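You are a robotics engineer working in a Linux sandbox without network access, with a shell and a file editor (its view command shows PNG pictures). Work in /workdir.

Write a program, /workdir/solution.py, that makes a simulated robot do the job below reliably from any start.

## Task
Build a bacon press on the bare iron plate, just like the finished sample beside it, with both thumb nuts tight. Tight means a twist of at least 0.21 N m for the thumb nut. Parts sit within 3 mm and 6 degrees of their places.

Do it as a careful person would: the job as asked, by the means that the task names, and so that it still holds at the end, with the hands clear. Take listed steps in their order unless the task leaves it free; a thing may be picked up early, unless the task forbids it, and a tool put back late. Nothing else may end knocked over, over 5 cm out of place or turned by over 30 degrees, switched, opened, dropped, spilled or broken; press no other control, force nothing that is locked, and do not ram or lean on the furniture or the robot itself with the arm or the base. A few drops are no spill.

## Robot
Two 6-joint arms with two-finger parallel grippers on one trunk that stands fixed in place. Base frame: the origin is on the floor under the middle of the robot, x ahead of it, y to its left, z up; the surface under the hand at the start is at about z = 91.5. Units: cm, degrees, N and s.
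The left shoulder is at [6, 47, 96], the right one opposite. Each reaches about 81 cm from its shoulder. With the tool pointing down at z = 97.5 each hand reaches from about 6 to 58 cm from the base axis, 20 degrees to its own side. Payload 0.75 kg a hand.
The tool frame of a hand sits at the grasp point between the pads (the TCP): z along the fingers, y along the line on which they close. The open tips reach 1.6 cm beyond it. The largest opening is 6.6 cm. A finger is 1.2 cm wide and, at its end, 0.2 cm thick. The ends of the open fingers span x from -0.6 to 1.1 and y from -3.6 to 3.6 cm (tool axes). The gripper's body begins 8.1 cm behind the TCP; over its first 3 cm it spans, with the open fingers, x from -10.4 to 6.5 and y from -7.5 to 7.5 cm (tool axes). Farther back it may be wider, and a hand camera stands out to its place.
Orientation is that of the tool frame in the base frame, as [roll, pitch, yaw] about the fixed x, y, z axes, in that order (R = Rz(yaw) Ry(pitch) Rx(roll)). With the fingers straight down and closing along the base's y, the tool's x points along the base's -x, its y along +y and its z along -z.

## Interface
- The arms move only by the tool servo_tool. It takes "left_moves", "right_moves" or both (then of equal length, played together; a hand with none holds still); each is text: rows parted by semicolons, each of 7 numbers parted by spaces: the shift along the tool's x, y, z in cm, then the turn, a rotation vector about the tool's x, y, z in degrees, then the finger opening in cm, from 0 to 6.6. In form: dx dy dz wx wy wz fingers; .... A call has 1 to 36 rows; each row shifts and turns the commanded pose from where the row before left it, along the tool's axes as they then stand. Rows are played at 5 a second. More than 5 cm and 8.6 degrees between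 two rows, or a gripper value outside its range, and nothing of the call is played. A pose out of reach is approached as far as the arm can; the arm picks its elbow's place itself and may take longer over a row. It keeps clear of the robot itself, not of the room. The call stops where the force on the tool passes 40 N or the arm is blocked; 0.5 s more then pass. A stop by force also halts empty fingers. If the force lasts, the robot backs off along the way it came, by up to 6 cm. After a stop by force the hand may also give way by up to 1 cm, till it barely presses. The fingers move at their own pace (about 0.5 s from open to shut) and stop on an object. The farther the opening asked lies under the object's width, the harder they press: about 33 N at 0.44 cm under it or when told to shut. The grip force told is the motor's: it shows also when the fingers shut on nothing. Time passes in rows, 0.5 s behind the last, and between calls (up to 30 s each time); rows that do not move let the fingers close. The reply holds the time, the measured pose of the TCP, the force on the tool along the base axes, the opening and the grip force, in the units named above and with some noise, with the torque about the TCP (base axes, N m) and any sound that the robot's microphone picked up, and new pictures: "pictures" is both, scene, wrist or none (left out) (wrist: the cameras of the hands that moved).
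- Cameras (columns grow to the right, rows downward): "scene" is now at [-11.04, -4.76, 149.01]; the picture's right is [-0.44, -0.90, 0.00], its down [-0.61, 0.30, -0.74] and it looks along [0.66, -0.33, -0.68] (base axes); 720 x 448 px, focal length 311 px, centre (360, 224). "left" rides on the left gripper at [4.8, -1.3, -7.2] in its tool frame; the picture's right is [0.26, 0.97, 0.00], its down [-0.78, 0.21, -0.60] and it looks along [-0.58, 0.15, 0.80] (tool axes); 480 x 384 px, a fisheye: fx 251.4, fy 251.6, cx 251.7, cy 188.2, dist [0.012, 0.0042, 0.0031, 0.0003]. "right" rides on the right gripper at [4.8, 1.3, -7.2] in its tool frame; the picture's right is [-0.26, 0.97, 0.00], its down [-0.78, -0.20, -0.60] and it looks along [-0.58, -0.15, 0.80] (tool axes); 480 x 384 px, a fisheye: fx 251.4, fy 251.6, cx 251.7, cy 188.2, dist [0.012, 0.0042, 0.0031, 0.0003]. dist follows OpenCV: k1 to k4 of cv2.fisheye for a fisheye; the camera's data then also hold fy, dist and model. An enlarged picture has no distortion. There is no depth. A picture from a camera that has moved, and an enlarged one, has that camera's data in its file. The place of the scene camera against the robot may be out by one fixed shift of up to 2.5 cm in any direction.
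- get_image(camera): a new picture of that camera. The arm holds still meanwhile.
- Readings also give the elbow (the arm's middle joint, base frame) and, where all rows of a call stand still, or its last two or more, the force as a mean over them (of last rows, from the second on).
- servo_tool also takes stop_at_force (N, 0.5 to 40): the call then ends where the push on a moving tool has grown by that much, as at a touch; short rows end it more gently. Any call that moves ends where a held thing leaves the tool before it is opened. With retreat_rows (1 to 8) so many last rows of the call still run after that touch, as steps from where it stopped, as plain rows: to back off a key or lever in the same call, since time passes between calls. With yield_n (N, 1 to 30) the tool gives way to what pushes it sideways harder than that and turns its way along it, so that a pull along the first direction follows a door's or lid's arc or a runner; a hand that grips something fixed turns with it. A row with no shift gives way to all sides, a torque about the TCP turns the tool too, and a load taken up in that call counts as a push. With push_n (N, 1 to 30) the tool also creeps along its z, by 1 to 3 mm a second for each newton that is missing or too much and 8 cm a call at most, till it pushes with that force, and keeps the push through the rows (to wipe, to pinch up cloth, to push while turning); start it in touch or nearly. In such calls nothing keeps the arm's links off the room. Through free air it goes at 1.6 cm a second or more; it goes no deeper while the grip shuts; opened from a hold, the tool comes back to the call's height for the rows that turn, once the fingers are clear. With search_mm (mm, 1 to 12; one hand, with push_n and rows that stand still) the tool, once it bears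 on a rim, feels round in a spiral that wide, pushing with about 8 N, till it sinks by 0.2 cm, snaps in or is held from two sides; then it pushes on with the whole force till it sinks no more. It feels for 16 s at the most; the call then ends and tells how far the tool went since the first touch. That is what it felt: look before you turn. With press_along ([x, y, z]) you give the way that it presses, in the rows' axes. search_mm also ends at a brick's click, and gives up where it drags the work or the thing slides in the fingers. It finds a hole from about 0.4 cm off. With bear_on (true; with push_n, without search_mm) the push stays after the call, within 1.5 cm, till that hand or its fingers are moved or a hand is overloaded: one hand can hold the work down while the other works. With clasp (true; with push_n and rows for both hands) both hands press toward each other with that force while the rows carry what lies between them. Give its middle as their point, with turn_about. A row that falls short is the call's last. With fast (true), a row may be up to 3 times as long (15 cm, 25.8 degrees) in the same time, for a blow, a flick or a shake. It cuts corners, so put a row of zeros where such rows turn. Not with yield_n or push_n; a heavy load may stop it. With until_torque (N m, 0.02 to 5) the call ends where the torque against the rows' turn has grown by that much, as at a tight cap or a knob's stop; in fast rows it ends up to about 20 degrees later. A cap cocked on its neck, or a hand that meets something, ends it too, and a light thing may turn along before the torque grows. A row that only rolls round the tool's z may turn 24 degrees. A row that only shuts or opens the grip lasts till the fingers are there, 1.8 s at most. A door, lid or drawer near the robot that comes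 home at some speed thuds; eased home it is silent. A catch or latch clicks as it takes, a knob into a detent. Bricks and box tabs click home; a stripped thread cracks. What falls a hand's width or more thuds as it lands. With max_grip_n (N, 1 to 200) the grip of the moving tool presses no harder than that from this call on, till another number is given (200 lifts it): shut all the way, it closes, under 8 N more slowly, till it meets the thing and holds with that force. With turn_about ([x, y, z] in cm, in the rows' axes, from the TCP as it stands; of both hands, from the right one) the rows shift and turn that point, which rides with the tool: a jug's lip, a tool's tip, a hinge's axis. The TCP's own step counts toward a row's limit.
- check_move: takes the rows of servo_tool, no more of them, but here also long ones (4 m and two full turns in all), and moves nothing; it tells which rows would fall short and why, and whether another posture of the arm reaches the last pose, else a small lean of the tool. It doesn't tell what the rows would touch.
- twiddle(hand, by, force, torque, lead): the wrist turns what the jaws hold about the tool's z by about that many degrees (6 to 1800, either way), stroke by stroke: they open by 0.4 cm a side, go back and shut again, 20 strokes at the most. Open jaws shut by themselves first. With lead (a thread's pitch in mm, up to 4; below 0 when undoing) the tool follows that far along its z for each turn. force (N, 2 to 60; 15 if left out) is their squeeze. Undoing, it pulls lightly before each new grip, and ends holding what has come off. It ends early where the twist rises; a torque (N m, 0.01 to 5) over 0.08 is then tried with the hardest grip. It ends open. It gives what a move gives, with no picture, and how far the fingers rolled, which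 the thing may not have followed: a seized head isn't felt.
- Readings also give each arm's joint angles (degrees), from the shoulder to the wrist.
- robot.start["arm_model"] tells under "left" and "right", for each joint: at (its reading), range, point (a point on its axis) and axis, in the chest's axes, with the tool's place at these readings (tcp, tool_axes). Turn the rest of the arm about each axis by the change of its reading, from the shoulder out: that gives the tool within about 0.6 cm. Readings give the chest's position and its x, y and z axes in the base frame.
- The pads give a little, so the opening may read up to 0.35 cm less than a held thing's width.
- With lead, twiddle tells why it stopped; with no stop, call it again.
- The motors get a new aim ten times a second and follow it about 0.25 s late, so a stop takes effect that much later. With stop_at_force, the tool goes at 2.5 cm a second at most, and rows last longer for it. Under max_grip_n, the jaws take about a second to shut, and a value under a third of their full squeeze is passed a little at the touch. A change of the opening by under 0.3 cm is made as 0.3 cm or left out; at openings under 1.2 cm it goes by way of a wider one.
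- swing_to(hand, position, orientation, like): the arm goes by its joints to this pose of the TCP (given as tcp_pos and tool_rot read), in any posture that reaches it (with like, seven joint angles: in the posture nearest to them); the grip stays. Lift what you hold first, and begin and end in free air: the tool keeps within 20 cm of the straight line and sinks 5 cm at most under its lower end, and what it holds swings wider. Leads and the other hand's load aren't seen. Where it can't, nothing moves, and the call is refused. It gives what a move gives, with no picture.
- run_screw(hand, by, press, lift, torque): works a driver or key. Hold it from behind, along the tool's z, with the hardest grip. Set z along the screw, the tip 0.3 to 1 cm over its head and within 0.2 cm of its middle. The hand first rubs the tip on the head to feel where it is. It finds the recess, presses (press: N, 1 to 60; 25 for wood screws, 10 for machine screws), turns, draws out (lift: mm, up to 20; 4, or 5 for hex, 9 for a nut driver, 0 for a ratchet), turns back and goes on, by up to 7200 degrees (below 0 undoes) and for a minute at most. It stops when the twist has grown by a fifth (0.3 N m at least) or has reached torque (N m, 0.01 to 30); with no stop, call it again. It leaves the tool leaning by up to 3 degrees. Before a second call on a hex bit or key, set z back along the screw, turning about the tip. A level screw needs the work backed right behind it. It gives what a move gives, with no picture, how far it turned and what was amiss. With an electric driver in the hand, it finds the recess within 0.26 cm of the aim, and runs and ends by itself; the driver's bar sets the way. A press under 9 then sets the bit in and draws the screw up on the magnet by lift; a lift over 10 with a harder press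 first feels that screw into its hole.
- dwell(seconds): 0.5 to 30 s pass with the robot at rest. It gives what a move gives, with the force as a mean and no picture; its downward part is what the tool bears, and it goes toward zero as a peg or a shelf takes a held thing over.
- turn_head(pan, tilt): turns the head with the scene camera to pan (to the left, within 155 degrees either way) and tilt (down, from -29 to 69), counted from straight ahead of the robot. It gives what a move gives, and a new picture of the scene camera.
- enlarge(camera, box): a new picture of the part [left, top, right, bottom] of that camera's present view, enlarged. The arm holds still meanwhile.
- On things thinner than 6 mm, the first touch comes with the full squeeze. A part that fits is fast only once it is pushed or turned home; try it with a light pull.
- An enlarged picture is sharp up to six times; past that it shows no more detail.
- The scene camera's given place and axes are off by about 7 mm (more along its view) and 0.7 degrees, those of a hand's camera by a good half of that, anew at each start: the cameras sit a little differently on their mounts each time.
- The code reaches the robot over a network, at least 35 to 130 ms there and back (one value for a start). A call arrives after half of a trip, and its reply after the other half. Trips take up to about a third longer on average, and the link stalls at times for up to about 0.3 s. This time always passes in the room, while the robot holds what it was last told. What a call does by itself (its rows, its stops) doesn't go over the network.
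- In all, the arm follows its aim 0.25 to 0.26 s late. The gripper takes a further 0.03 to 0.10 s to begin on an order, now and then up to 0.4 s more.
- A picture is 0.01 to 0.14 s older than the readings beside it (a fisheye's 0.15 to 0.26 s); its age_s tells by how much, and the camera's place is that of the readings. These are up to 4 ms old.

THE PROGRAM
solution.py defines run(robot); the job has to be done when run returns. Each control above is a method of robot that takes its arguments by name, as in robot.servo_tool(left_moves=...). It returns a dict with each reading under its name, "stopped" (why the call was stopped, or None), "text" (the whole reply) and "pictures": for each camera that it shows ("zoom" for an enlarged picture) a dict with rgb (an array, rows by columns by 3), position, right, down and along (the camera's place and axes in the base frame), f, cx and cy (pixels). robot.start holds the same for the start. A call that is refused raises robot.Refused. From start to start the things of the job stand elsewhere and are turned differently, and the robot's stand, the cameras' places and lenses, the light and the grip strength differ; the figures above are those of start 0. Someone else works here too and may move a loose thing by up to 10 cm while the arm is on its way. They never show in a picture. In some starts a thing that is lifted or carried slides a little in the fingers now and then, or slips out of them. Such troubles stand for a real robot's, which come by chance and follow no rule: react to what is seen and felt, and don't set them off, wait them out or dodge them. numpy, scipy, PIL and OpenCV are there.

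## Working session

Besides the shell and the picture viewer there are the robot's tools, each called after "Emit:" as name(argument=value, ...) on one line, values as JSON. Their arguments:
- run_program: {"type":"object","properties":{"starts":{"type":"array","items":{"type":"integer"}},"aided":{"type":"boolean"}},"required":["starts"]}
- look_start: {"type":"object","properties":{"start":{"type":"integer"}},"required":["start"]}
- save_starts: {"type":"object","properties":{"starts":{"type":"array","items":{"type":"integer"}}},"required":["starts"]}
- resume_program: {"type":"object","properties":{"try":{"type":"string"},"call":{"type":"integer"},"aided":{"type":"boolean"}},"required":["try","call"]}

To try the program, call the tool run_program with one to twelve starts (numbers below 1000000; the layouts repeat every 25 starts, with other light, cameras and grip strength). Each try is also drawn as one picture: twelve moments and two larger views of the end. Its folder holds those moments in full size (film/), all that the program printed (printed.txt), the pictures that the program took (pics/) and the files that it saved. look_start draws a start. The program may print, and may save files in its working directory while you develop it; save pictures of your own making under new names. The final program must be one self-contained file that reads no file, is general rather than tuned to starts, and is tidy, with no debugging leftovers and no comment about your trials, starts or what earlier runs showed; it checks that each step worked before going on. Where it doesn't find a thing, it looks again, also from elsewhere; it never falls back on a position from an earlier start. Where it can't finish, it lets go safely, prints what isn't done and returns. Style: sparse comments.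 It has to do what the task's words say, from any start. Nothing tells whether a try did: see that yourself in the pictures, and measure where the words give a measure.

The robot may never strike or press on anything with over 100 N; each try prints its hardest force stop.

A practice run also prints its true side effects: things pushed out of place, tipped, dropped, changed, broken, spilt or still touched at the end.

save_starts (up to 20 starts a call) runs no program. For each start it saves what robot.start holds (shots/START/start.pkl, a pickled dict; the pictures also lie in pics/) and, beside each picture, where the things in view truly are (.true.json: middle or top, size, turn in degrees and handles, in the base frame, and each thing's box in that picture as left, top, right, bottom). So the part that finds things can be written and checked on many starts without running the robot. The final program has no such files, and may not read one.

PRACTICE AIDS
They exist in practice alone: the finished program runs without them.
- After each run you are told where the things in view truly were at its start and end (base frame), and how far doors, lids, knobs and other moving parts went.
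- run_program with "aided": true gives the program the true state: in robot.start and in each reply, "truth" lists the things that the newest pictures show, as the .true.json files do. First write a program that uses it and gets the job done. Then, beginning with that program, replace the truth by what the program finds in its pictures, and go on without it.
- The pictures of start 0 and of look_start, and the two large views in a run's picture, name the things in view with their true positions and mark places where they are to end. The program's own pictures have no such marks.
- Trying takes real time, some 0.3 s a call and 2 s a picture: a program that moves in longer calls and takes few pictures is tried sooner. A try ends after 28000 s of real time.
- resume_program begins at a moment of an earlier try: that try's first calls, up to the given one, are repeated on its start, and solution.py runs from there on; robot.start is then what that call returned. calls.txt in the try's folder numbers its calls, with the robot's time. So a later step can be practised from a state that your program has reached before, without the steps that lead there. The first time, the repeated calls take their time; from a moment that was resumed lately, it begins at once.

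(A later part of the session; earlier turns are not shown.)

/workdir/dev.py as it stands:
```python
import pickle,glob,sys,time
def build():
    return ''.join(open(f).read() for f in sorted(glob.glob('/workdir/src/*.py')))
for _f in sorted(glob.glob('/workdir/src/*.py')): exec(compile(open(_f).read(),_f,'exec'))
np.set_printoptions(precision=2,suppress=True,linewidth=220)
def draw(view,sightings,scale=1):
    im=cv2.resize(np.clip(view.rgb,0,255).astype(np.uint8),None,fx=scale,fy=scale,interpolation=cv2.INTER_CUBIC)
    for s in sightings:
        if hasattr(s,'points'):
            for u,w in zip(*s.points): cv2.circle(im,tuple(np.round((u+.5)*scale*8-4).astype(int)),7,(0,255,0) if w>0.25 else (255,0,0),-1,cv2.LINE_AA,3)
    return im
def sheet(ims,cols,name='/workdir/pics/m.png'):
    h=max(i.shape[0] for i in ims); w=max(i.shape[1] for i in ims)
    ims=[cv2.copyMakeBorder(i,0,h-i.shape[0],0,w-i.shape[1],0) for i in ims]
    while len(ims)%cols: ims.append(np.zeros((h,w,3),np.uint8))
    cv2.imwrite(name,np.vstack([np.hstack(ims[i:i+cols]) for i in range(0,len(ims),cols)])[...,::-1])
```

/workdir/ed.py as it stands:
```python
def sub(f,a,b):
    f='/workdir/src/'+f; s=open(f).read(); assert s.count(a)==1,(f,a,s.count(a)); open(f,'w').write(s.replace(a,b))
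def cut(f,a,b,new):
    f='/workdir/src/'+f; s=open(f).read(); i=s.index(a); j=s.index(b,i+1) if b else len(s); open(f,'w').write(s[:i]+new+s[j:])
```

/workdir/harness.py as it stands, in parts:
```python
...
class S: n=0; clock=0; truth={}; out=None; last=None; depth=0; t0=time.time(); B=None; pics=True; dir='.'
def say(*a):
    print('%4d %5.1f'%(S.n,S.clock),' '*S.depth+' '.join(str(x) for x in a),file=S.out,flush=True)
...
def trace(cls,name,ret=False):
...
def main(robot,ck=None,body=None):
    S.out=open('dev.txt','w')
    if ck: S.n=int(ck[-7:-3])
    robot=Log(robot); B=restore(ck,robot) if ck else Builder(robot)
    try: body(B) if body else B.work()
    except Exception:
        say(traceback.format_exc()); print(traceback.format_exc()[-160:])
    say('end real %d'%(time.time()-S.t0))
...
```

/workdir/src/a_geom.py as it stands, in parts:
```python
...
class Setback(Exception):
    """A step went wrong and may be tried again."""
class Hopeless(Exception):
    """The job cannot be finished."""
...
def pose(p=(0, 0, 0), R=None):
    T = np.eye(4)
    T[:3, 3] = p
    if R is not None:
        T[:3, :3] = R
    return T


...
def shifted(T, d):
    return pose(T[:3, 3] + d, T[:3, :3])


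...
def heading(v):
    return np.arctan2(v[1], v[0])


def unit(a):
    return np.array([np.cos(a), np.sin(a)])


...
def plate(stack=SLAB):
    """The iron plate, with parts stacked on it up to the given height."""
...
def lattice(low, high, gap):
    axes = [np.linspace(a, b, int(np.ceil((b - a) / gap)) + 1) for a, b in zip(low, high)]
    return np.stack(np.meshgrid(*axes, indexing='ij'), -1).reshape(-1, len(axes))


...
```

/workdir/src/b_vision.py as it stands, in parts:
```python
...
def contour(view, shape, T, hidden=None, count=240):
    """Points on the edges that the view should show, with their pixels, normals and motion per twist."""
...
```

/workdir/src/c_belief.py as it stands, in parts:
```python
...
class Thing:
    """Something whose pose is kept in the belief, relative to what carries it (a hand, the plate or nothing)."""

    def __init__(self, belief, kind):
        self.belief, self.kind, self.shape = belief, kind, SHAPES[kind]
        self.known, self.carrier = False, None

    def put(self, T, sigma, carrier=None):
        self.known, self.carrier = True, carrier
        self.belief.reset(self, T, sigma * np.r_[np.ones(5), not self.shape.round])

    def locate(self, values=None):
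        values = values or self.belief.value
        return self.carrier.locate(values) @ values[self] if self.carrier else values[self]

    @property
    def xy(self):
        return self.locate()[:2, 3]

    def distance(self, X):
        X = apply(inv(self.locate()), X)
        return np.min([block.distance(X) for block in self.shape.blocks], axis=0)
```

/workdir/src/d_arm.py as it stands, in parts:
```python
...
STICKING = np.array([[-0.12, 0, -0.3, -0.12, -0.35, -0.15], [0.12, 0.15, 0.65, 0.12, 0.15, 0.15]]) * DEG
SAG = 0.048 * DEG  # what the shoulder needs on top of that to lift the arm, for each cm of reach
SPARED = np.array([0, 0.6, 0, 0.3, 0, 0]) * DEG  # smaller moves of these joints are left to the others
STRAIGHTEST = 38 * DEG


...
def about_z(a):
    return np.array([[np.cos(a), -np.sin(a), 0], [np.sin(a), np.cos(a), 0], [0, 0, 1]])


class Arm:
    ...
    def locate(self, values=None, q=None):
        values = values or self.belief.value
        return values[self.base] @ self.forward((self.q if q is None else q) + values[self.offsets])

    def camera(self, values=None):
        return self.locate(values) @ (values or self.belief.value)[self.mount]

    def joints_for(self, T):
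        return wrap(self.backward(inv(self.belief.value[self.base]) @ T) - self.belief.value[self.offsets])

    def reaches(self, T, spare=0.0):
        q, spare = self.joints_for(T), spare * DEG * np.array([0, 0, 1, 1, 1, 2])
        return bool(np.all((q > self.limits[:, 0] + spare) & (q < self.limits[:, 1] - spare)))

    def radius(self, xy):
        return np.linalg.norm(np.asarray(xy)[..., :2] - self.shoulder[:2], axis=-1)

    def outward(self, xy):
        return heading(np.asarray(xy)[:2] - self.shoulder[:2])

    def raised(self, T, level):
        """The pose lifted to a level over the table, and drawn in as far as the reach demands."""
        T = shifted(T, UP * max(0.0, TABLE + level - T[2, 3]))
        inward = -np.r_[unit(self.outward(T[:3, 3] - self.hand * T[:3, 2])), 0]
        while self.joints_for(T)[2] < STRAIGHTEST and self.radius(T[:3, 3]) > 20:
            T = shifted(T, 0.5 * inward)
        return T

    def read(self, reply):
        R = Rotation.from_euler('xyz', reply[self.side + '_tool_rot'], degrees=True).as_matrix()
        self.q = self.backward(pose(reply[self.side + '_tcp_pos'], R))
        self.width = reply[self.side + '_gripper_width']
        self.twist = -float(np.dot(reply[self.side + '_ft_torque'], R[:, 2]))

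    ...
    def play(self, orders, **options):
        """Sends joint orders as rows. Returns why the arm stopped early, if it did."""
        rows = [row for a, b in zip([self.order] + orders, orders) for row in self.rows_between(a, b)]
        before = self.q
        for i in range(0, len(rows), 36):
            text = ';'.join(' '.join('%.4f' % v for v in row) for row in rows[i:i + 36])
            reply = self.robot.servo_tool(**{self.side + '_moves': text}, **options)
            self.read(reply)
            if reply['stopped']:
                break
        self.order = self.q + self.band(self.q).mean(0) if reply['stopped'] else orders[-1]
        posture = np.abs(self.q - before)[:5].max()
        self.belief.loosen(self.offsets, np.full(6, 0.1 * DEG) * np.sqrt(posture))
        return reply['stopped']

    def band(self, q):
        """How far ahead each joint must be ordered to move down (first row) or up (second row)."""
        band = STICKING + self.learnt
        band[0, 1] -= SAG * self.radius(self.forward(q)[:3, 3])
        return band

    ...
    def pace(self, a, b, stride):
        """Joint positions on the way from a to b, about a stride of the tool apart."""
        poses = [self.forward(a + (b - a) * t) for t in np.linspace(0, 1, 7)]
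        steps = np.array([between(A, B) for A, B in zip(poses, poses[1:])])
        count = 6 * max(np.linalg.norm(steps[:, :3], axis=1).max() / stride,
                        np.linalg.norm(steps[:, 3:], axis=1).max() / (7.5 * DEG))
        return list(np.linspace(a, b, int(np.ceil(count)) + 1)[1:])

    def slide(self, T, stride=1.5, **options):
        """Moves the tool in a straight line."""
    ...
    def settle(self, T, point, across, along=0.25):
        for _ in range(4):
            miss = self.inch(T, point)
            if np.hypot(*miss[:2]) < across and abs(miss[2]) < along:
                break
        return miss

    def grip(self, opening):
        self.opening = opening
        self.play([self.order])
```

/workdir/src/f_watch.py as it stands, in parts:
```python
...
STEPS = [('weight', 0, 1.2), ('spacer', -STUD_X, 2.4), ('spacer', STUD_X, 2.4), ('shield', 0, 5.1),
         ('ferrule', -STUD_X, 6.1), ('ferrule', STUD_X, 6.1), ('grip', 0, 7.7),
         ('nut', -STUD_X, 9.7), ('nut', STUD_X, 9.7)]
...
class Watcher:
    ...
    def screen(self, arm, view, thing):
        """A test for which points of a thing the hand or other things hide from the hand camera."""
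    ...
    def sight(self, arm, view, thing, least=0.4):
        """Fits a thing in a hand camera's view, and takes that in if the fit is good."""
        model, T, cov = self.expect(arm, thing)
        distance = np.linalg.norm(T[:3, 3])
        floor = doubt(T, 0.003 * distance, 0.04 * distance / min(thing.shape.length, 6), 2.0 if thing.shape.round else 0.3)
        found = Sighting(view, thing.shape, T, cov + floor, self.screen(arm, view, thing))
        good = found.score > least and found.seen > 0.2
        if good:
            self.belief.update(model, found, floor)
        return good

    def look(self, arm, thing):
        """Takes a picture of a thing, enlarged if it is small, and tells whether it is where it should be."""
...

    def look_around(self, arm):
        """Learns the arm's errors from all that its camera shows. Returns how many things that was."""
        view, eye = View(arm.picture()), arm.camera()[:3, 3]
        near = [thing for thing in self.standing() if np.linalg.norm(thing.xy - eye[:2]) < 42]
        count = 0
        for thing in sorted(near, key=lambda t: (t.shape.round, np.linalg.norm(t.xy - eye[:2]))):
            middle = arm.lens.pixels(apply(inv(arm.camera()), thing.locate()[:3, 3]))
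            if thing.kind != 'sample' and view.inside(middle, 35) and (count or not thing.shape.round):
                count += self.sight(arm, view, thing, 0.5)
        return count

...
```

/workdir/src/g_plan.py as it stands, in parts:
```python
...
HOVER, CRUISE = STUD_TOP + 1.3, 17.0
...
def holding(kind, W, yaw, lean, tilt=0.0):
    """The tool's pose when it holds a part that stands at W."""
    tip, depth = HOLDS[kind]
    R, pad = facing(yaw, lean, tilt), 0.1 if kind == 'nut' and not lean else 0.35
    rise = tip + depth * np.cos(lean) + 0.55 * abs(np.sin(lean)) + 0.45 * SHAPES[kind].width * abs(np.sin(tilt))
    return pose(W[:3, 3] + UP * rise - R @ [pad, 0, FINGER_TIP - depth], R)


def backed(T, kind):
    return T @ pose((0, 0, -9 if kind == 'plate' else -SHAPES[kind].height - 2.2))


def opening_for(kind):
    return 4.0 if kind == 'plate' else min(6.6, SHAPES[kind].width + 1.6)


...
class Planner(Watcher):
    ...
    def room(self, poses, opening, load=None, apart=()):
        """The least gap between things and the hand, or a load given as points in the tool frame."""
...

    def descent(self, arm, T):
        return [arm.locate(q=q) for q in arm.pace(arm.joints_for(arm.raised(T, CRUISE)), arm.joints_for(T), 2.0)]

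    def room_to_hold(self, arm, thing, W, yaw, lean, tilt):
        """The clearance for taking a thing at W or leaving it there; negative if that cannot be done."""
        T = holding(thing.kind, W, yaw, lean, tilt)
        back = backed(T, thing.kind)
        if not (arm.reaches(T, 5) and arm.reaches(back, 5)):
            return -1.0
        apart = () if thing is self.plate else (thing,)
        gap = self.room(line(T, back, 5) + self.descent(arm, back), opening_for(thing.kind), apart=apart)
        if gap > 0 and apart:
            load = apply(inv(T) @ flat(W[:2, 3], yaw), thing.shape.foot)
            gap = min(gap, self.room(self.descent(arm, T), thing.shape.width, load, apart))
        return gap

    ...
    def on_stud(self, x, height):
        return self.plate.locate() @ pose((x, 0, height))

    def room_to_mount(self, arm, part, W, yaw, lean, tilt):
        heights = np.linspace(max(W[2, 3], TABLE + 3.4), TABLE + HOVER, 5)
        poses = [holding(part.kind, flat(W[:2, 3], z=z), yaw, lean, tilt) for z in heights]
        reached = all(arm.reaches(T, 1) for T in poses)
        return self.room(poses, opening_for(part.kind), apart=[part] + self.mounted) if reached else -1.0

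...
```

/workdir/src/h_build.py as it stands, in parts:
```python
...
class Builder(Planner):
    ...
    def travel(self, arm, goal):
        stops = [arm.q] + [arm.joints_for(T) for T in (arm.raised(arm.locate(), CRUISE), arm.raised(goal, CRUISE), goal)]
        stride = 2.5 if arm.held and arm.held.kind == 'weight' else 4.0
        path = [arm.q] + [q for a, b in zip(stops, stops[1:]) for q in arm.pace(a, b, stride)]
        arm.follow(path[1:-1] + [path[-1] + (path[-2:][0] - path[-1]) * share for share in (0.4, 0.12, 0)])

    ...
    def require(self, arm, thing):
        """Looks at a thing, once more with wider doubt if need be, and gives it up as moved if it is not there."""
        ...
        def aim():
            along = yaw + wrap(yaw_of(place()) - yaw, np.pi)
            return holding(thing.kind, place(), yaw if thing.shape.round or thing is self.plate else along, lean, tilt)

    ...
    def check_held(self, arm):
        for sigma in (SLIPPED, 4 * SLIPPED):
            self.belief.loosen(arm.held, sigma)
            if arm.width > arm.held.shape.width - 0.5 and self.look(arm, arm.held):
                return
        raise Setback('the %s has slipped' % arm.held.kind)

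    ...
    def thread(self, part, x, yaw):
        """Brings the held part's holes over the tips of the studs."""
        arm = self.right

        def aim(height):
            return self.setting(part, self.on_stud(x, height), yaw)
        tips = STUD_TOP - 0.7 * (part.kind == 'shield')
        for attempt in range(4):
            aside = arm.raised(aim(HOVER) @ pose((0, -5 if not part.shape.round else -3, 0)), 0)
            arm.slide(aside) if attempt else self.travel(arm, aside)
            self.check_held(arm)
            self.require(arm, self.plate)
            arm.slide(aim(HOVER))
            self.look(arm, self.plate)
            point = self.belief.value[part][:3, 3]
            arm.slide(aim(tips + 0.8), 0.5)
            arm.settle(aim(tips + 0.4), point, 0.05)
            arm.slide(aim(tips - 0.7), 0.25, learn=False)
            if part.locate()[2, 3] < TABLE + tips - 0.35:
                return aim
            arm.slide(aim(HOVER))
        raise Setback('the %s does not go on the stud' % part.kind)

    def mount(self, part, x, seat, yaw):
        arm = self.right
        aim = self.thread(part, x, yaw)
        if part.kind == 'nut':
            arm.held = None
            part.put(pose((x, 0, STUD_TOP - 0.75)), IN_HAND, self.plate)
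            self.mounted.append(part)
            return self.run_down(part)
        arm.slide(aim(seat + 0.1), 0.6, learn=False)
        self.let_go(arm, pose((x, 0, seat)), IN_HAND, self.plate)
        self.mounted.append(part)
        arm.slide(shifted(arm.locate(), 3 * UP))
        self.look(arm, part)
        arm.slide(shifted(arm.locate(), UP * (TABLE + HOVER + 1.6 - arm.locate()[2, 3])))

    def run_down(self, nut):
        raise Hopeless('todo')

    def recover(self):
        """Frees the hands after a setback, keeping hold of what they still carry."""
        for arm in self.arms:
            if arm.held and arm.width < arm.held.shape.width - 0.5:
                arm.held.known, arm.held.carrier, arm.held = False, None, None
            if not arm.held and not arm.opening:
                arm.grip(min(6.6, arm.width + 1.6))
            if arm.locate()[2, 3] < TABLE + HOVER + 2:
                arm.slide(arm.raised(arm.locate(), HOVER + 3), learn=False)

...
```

```bash
cd /workdir && cat > e1.py <<'E'
from ed import *
sub('d_arm.py',"STRAIGHTEST = 38 * DEG\n","""LADEN = np.array([[0, 0, -0.6, 0, 0, 0], [0, -0.15, -0.7, 0, 0, 0]]) * DEG  # more lead for carrying the weight
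# Elbow angles. Near full stretch the joints' friction reads as a large force, the more so with the weight.
STRAIGHTEST, STRAIGHTEST_LADEN, EASY = 38 * DEG, 53 * DEG, 13 * DEG
""")
cut('d_arm.py',"    def raised(self","    def read(",'''    @property
    def laden(self):
        return bool(self.held) and self.held.kind == 'weight'

    def raised(self, T, level, laden=False):
        """The pose lifted to a level over the table, and drawn in so that the elbow stays at ease."""
        rise, least = max(0.0, TABLE + level - T[2, 3]), STRAIGHTEST_LADEN if laden or self.laden else STRAIGHTEST
        elbow = np.clip(self.joints_for(T)[2] + 1.5 * DEG * rise, least, least + EASY)
        inward = -np.r_[unit(self.outward(T[:3, 3] - self.hand * T[:3, 2])), 0]
        T = shifted(T, UP * rise)
        while self.joints_for(T)[2] < elbow - 1e-6 and self.radius(T[:3, 3]) > 20:
            T = shifted(T, 0.25 * inward)
        return T

''')
sub('d_arm.py',"""    def reaches(self, T, spare=0.0):
        q, spare = self.joints_for(T), spare * DEG * np.array([0, 0, 1, 1, 1, 2])
        return bool(np.all((q > self.limits[:, 0] + spare) & (q < self.limits[:, 1] - spare)))
""","""    def reaches(self, T, spare=0.0, laden=False):
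        q, spare = self.joints_for(T), spare * DEG * np.array([0, 0, 1, 1, 1, 2])
        within = np.all((q > self.limits[:, 0] + spare) & (q < self.limits[:, 1] - spare))
        return bool(within) and not (laden and q[2] < STRAIGHTEST_LADEN)
""")
sub('d_arm.py',"self.order = self.q + self.band(self.q).mean(0) if reply['stopped'] else orders[-1]","self.order = self.q if reply['stopped'] else orders[-1]")
sub('d_arm.py',"""        band = STICKING + self.learnt
        band[0, 1] -= SAG * self.radius""","""        band = STICKING + self.learnt + LADEN * self.laden
        band[0, 1] -= SAG * (1.3 if self.laden else 1) * self.radius""")
sub('g_plan.py',"""    def descent(self, arm, T):
        return [arm.locate(q=q) for q in arm.pace(arm.joints_for(arm.raised(T, CRUISE)), arm.joints_for(T), 2.0)]
""","""    def descent(self, arm, T, laden=False):
        return [arm.locate(q=q) for q in arm.pace(arm.joints_for(arm.raised(T, CRUISE, laden)), arm.joints_for(T), 2.0)]
""")
sub('g_plan.py',"""        back = backed(T, thing.kind)
        if not (arm.reaches(T, 5) and arm.reaches(back, 5)):""","""        back, laden = backed(T, thing.kind), thing.kind == 'weight'
        if not (arm.reaches(T, 5, laden) and arm.reaches(back, 5)):""")
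sub('g_plan.py',"self.room(self.descent(arm, T), thing.shape.width","self.room(self.descent(arm, T, laden), thing.shape.width")
sub('g_plan.py',"reached = all(arm.reaches(T, 1) for T in poses)","reached = all(arm.reaches(T, 1, part.kind == 'weight') for T in poses)")
sub('h_build.py',"stride = 2.5 if arm.held and arm.held.kind == 'weight' else 4.0","stride = 2.5 if arm.laden else 4.0")
sub('f_watch.py',"found.seen > 0.2\n","found.seen > 0.17\n")
sub('f_watch.py',"    def look_around(self, arm):",'''    def viewpoints(self, arm, T, studs):
        """Poses beside T, one for each of the studs, from which the hand camera would tell most about their tips."""
        q, views, chosen = arm.q, [], []
        for shift in lattice((0, -9, 0), (6, 9, 0), 3):
            P = shifted(T, about_z(heading(T[:3, 0])) @ shift)
            if arm.reaches(P, 10, arm.laden):
                arm.q = arm.joints_for(P)
                seen_as = inv(arm.camera()) @ self.plate.locate()
                U, N, J, seen = contour(arm.lens, self.plate.shape, seen_as, self.screen(arm, arm.lens, self.plate))
                A = np.einsum('ni,nij->nj', N, J)
                views.append((0.005 * np.linalg.norm(shift) + 3 * max(0, 0.23 - seen), P, 240 * A.T @ A / max(len(U), 60)))
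        arm.q = q
        tips = np.vstack([np.c_[np.eye(3), -np.cross(np.eye(3), [x, 0, STUD_TOP])][:2] for x in studs])
        known = np.diag(np.array([0.5, 0.5, 0.3, 0.5 * DEG, 0.5 * DEG, 1 * DEG]) ** -2)
        while views and len(chosen) < len(studs):
            best = np.argmin([cost + np.sqrt(np.trace(tips @ np.linalg.inv(known + H) @ tips.T)) for cost, _, H in views])
            _, P, H = views.pop(best)
            chosen, known = chosen + [P], known + H
        return chosen or [T]

    def look_around(self, arm):''')
cut('h_build.py',"        for attempt in range(4):\n            aside","            arm.slide(aim(HOVER))\n            self.look","""        for attempt in range(4):
            first, *more = self.viewpoints(arm, aim(HOVER), [x] if part.shape.round else [-STUD_X, STUD_X])
            arm.slide(first) if attempt else self.travel(arm, first)
            self.check_held(arm)
            self.require(arm, self.plate)
            for T in more:
                arm.slide(T)
                self.look(arm, self.plate)
""")
cut('h_build.py',"    def run_down(self","    def recover(",'''    def regrip(self, nut):
        """Lets go of a nut on its stud, rolls back and takes it again."""
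        arm, q = self.right, self.right.q.copy()
        arm.order = q + np.clip(arm.order - q, *arm.band(q) * [[0.7], [0.3]])
        arm.grip(opening_for('nut'))
        q[5] = arm.limits[5, 0] + 6 * DEG
        arm.roll(q[5], 23 * DEG)
        W = self.on_stud(self.belief.value[nut][0, 3], STEPS[-1][2] + 0.1)
        T = holding('nut', W, heading(-arm.locate()[:3, 0]), 0.0)
        if np.linalg.norm((T - arm.locate())[:3, 3]) > 0.2:
            arm.settle(T, (0, 0, 1), 0.15, 0.15)
        arm.grip(0.0)
        if abs(arm.width + 0.1 - nut.shape.width) > 0.4:
            raise Setback('the fingers missed the nut')

    def run_down(self, nut):
        arm = self.right
        for stroke in range(10):
            end = min(arm.limits[5, 1], arm.q[5] + 315 * DEG)
            if arm.roll(end, 9 * DEG, until_torque=0.1):
                return self.tighten(nut)
            self.regrip(nut)
        raise Setback('the nut does not get tight')

    def tighten(self, nut):
        raise Hopeless('todo')

''')
sub('h_build.py',"""            arm.held = None
            part.put(pose((x, 0, STUD_TOP - 0.75))""","""            arm.slide(aim(STUD_TOP - 1.0), 0.25, learn=False)
            arm.held = None
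            part.put(pose((x, 0, STUD_TOP - 0.75))""")
sub('d_arm.py',"    def grip(self",'''    def roll(self, angle, stride, **options):
        """Turns the last joint alone. Returns why it stopped early, if it did."""
        count = int(np.ceil(abs(angle - self.order[5]) / stride))
        return self.play([np.r_[self.order[:5], a] for a in np.linspace(self.order[5], angle, count + 1)[1:]], **options)

    def grip(self''')
E
python e1.py && (python t3.py $(seq 0 12) > t3a.txt & python t3.py $(seq 13 24) > t3b.txt; wait; cat t3a.txt t3b.txt | cut -c1-230)
```

```text
0 13 5s r:sp0>44,-44 r:gr0>48,-52 r:PULL0>43,-25 r:we45>44,-62 r:we0! r:sp0! r:sp0! r:sh15! r:fe0! r:fe15! r:gr0! r:nu0! r:nu0!
1 13 6s r:gr0>54,-44 r:PULL15>43,-24 r:we45>54,-56 r:we0! r:sp0! r:sp0! l:sh15>42,0 r:sh-15! r:fe0! r:fe15! r:gr0! r:nu0! r:nu0!
2 20 9s r:sp0>46,-46 r:nu0>54,-46 r:fe0>50,-52 r:fe0>42,-52 r:gr30>54,-58 r:PULL30>49,-17 r:PULL30>43,-28 l:we45>42,-12 r:we0! r:sp0! r:sp30>36,-8 r:sp0! l:sh45>42,-10 r:sh0! r:fe0! r:fe0! r:gr0! r:nu0! r:nu15>36,-8 r:nu0!
3 19 8s r:fe0>46,-42 r:sp0>54,-42 r:gr0>42,-48 r:PULL15>45,-22 r:PULL0>43,-27 r:we45>38,-12 r:we0! r:sp0! r:sp30>44,-16 r:sp0! l:sh30>36,-10 r:sh0! r:fe0! r:fe0! r:gr0! r:nu15>32,-8 r:nu0! r:nu15>32,-6 r:nu0!
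4 15 6s r:nu0>46,-44 r:fe0>54,-42 r:PULL15>34,-19 l:we45>46,-8 r:we-15! r:sp0! r:sp30>46,-18 r:sp0! l:sh0>36,2 r:sh15! r:fe0! r:fe0! r:gr0! r:nu0! r:nu0!
5 16 8s r:sp0>42,-40 r:gr0>54,-38 r:nu15>42,-48 r:PULL15>37,-19 l:we0>36,2 r:we-15! r:sp0! r:sp0! l:sh0>36,2 r:sh15! r:fe0! r:fe45>52,-30 r:fe0! r:gr0! r:nu0! r:nu0!
6 15 6s r:gr0>48,-46 r:PULL15>46,-26 r:PULL0>46,-28 l:we30>42,-4 r:we-15! r:sp0! r:sp30>40,-12 r:sp0! l:sh0>36,2 r:sh-15! r:fe0! r:fe15! r:gr0! r:nu0! r:nu0!
7 18 6s r:fe0>42,-38 r:sp0>48,-34 r:gr0>54,-38 r:nu0>42,-46 r:PULL30>44,-14 r:PULL0>40,-24 l:we30>38,-6 r:we0! r:sp0! r:sp0! l:sh30>36,-6 r:sh0! r:fe0! r:fe15! r:gr0! r:nu0! l:nu0>32,0 r:nu0!
8 16 6s r:fe0>46,-48 r:sp0>54,-46 r:nu0>50,-54 r:PULL15>46,-28 l:we45>46,-8 r:we-15! r:sp0! r:sp30>54,-44 r:sp0! l:sh0>36,4 r:sh15! r:fe0! r:fe0! r:gr15! r:nu0! r:nu0!
9 18 7s r:fe0>48,-44 r:nu0>42,-48 r:gr0>54,-48 r:PULL15>41,-23 l:we45>48,-2 r:we30>42,-58 r:we0! r:sp0! r:sp30>52,-34 r:sp0! l:sh30>42,-6 r:sh0! r:fe0! r:fe0! r:gr0! r:nu0! r:nu15>36,-6 r:nu0!
10 15 6s r:fe0>44,-38 r:nu0>50,-34 r:PULL0>38,-21 r:we45>54,-46 r:we0! r:sp0! r:sp30>54,-40 r:sp0! l:sh0>36,4 r:sh-15! r:fe0! r:fe0! r:gr0! r:nu0! r:nu0!
11 14 4s r:nu0>46,-46 r:PULL0>40,-21 l:we30>36,-2 r:we-15! r:sp0! r:sp30>30,-4 r:sp0! l:sh0>32,2 r:sh15! r:fe0! r:fe0! r:gr0! r:nu0! r:nu0!
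12 18 8s r:sp0>42,-38 r:gr0>52,-32 r:nu0>46,-44 r:fe15>54,-44 r:PULL30>39,-12 r:PULL0>35,-18 l:we0>32,4 r:we-15! r:sp0! r:sp0! l:sh0>32,4 r:sh15! r:fe0! r:fe0! r:gr0! r:nu0! l:nu0>32,0 r:nu0!
13 15 5s r:nu0>40,-36 r:fe0>42,-44 r:nu0>54,-44 r:sh15>42,-52 r:PULL30>37,-18 l:we30>36,-2 r:we0! r:sp0! r:sp0! r:sh0! r:fe0! r:fe0! r:gr0! r:nu0! r:nu0!
14 15 7s r:sp0>42,-44 r:gr0>54,-42 r:PULL15>45,-24 l:we45>44,-4 r:we-15! r:sp0! r:sp15! l:sh0>36,2 r:sh-15! r:fe0! r:fe30>44,-42 r:fe0! r:gr0! r:nu0! r:nu0!
15 15 6s r:PULL15>43,-24 l:we45>44,-6 r:we15>42,-48 r:we0! r:sp0! r:sp0! r:sh30>42,-42 r:sh0! r:fe0! r:fe30>32,-16 r:fe0! r:gr0t>54,-38 r:gr0! r:nu0! r:nu0!
16 20 7s r:gr0>42,-40 r:fe30>54,-38 l:PULL45>49,-11 r:PULL15>40,-25 l:we0>32,10 r:we30>36,-12 r:we0! l:sp0>30,0 r:sp0! r:sp30>42,-14 r:sp0! l:sh30>36,-10 r:sh0! r:fe0! l:fe0>32,4 r:fe15! r:gr0! r:nu0! l:nu0>32,0 r:nu0!
17 20 10s r:fe0>50,-32 r:fe0>44,-36 r:sp0>54,-38 r:gr0t>44,-44 r:PULL30>39,-13 r:PULL15>37,-19 l:we30>36,-2 r:we-15! r:sp0! l:sp30>30,-4 r:sp0! l:sh15>36,-2 r:sh0! r:fe0! r:fe0! r:gr0! l:nu0>32,0 r:nu0! l:nu0>32,0 r:nu0!
18 16 6s r:fe0>44,-52 r:sp0>52,-52 r:PULL15>49,-26 r:PULL0>48,-32 l:we-15>38,-2 r:we-15! r:sp0! r:sp0! l:sh0>36,2 r:sh15! r:fe0! r:fe0! r:gr15t>54,-48 r:gr0! r:nu0! r:nu0!
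19 18 8s r:fe0>42,-52 r:fe0>50,-52 r:gr15>54,-58 r:PULL30>51,-22 r:PULL0>45,-34 l:we45>46,-6 r:we-15! r:sp0! r:sp0! r:sh45>42,-14 r:sh0! r:fe0! r:fe0! r:gr0! r:nu30>38,-10 r:nu0! r:nu15>38,-10 r:nu0!
20 15 5s r:sp0>42,-50 r:nu0>54,-34 r:PULL15>38,-24 l:we30>46,0 r:we30>54,-48 r:we0! r:sp0! r:sp0! r:sh15! r:fe0! r:fe0! r:gr30>54,-42 r:gr0! r:nu0! r:nu0!
21 12 4s r:gr0>50,-50 r:PULL15>48,-32 l:we45>44,-10 r:we0! r:sp0! r:sp15! r:sh15! r:fe0! r:fe0! r:gr0! r:nu0! r:nu0!
22 17 6s r:nu0>52,-40 r:sp0>42,-48 r:fe0>50,-48 r:gr0>54,-54 r:PULL15>38,-21 r:we30>40,-60 r:we0! r:sp0! r:sp15! l:sh15>42,0 r:sh-15! r:fe0! r:fe0! r:gr0! r:nu0! r:nu15>32,-6 r:nu0!
23 18 6s r:fe0>42,-44 r:gr0>54,-46 r:sp0>42,-52 r:sp15>54,-54 r:PULL15>46,-24 r:PULL0>43,-30 l:we30>32,-8 r:we0! r:sp0! r:sp0! l:sh0>32,0 r:sh0! r:fe0! r:fe0! r:gr0! r:nu0! l:nu15>32,-6 r:nu0!
24 16 6s r:sp0>52,-36 r:nu0>42,-46 r:PULL15>39,-22 l:we30>42,-4 r:we15>54,-46 r:we0! r:sp0! r:sp30>50,-34 r:sp0! l:sh0>36,4 r:sh-15! r:fe0! r:fe0! r:gr15! r:nu0! r:nu0!
```

```bash
cd /workdir && cat >> harness.py <<'E'
_roll=Arm.roll
def roll(self,*a,**k):
    r=_roll(self,*a,**k); say('roll %.1f order %.1f twist %.2f'%(self.q[5]/DEG,self.order[5]/DEG,self.twist),self.locate()[:3,3],'w',self.width,[(t['centre'],t['yaw'],t['tilt']) for t in S.truth if ('nut' in t['name'] or 'plate' in t['name']) and t['centre'][2]>96]); return r
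Arm.roll=roll
E
cat > solution.py <<'E'
import sys; sys.path.insert(0,'/workdir')
from harness import *
def tighten(self,nut):
    arm=self.right
    for i in range(30):
        if arm.q[5]>165*DEG: self.regrip(nut)
        arm.roll(arm.order[5]+2*DEG,5*DEG)
        if abs(arm.twist)>(0.5 if not self.tight else 1.2): break
    r=self.robot.dwell(seconds=1); arm.read(r); say('dwell',arm.twist)
    for i in range(4): arm.roll(arm.order[5]-0.5*DEG,5*DEG)
    arm.grip(4.4); self.tight.append(nut)
    arm.slide(shifted(arm.locate(),4*UP))
Builder.tighten=tighten
def run(robot): main(robot,ck='/workdir/runs/014_start0/ck0364.pk')
E
```

```text
(no output)
```

Emit:
resume_program(try="014_start0", call=364, aided=true)

```text
start 0: the program ran to its end; ended at 865 s after 230 calls; force stops 0; side effects: none; picture: runs/015_start0/film.png
truly, at the start (base frame, cm): bacon press plate middle [43.5, -14.9, 96.9], turned -96.0 degrees; press weight middle [44.0, 5.0, 92.1], turned -83.0 degrees; copper heat shield middle [34.7, 2.7, 92.0], turned -102.0 degrees; walnut grip middle [47.5, -32.3, 92.5], turned -88.0 degrees; steel spacer middle [40.0, -38.7, 93.2], turned 83.0 degrees; brass ferrule middle [51.5, -44.5, 92.3], turned -129.0 degrees; steel spacer middle [39.4, -27.7, 93.2], turned -180.0 degrees; brass ferrule middle [59.8, -34.3, 92.3], turned 13.0 degrees; thumb nut middle [33.8, -9.4, 92.2], turned -110.0 degrees; thumb nut middle [33.6, -24.9, 92.2], turned -91.0 degrees
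truly, at the end (base frame, cm): bacon press plate middle [42.6, -24.8, 96.9], turned -95.0 degrees; press weight middle [42.5, -24.8, 93.3], turned -95.0 degrees; copper heat shield middle [42.5, -24.9, 97.0], turned -96.0 degrees; walnut grip middle [42.7, -24.8, 100.1], turned 85.0 degrees; steel spacer middle [43.0, -20.2, 95.6], turned -148.0 degrees; brass ferrule middle [42.1, -29.5, 98.3], turned -106.0 degrees; steel spacer middle [42.2, -29.6, 95.6], turned -49.0 degrees; brass ferrule middle [43.1, -20.1, 98.3], turned 35.0 degrees; thumb nut middle [42.2, -29.5, 101.8], turned -179.0 degrees; thumb nut middle [43.1, -20.2, 101.8], turned 85.0 degrees
```

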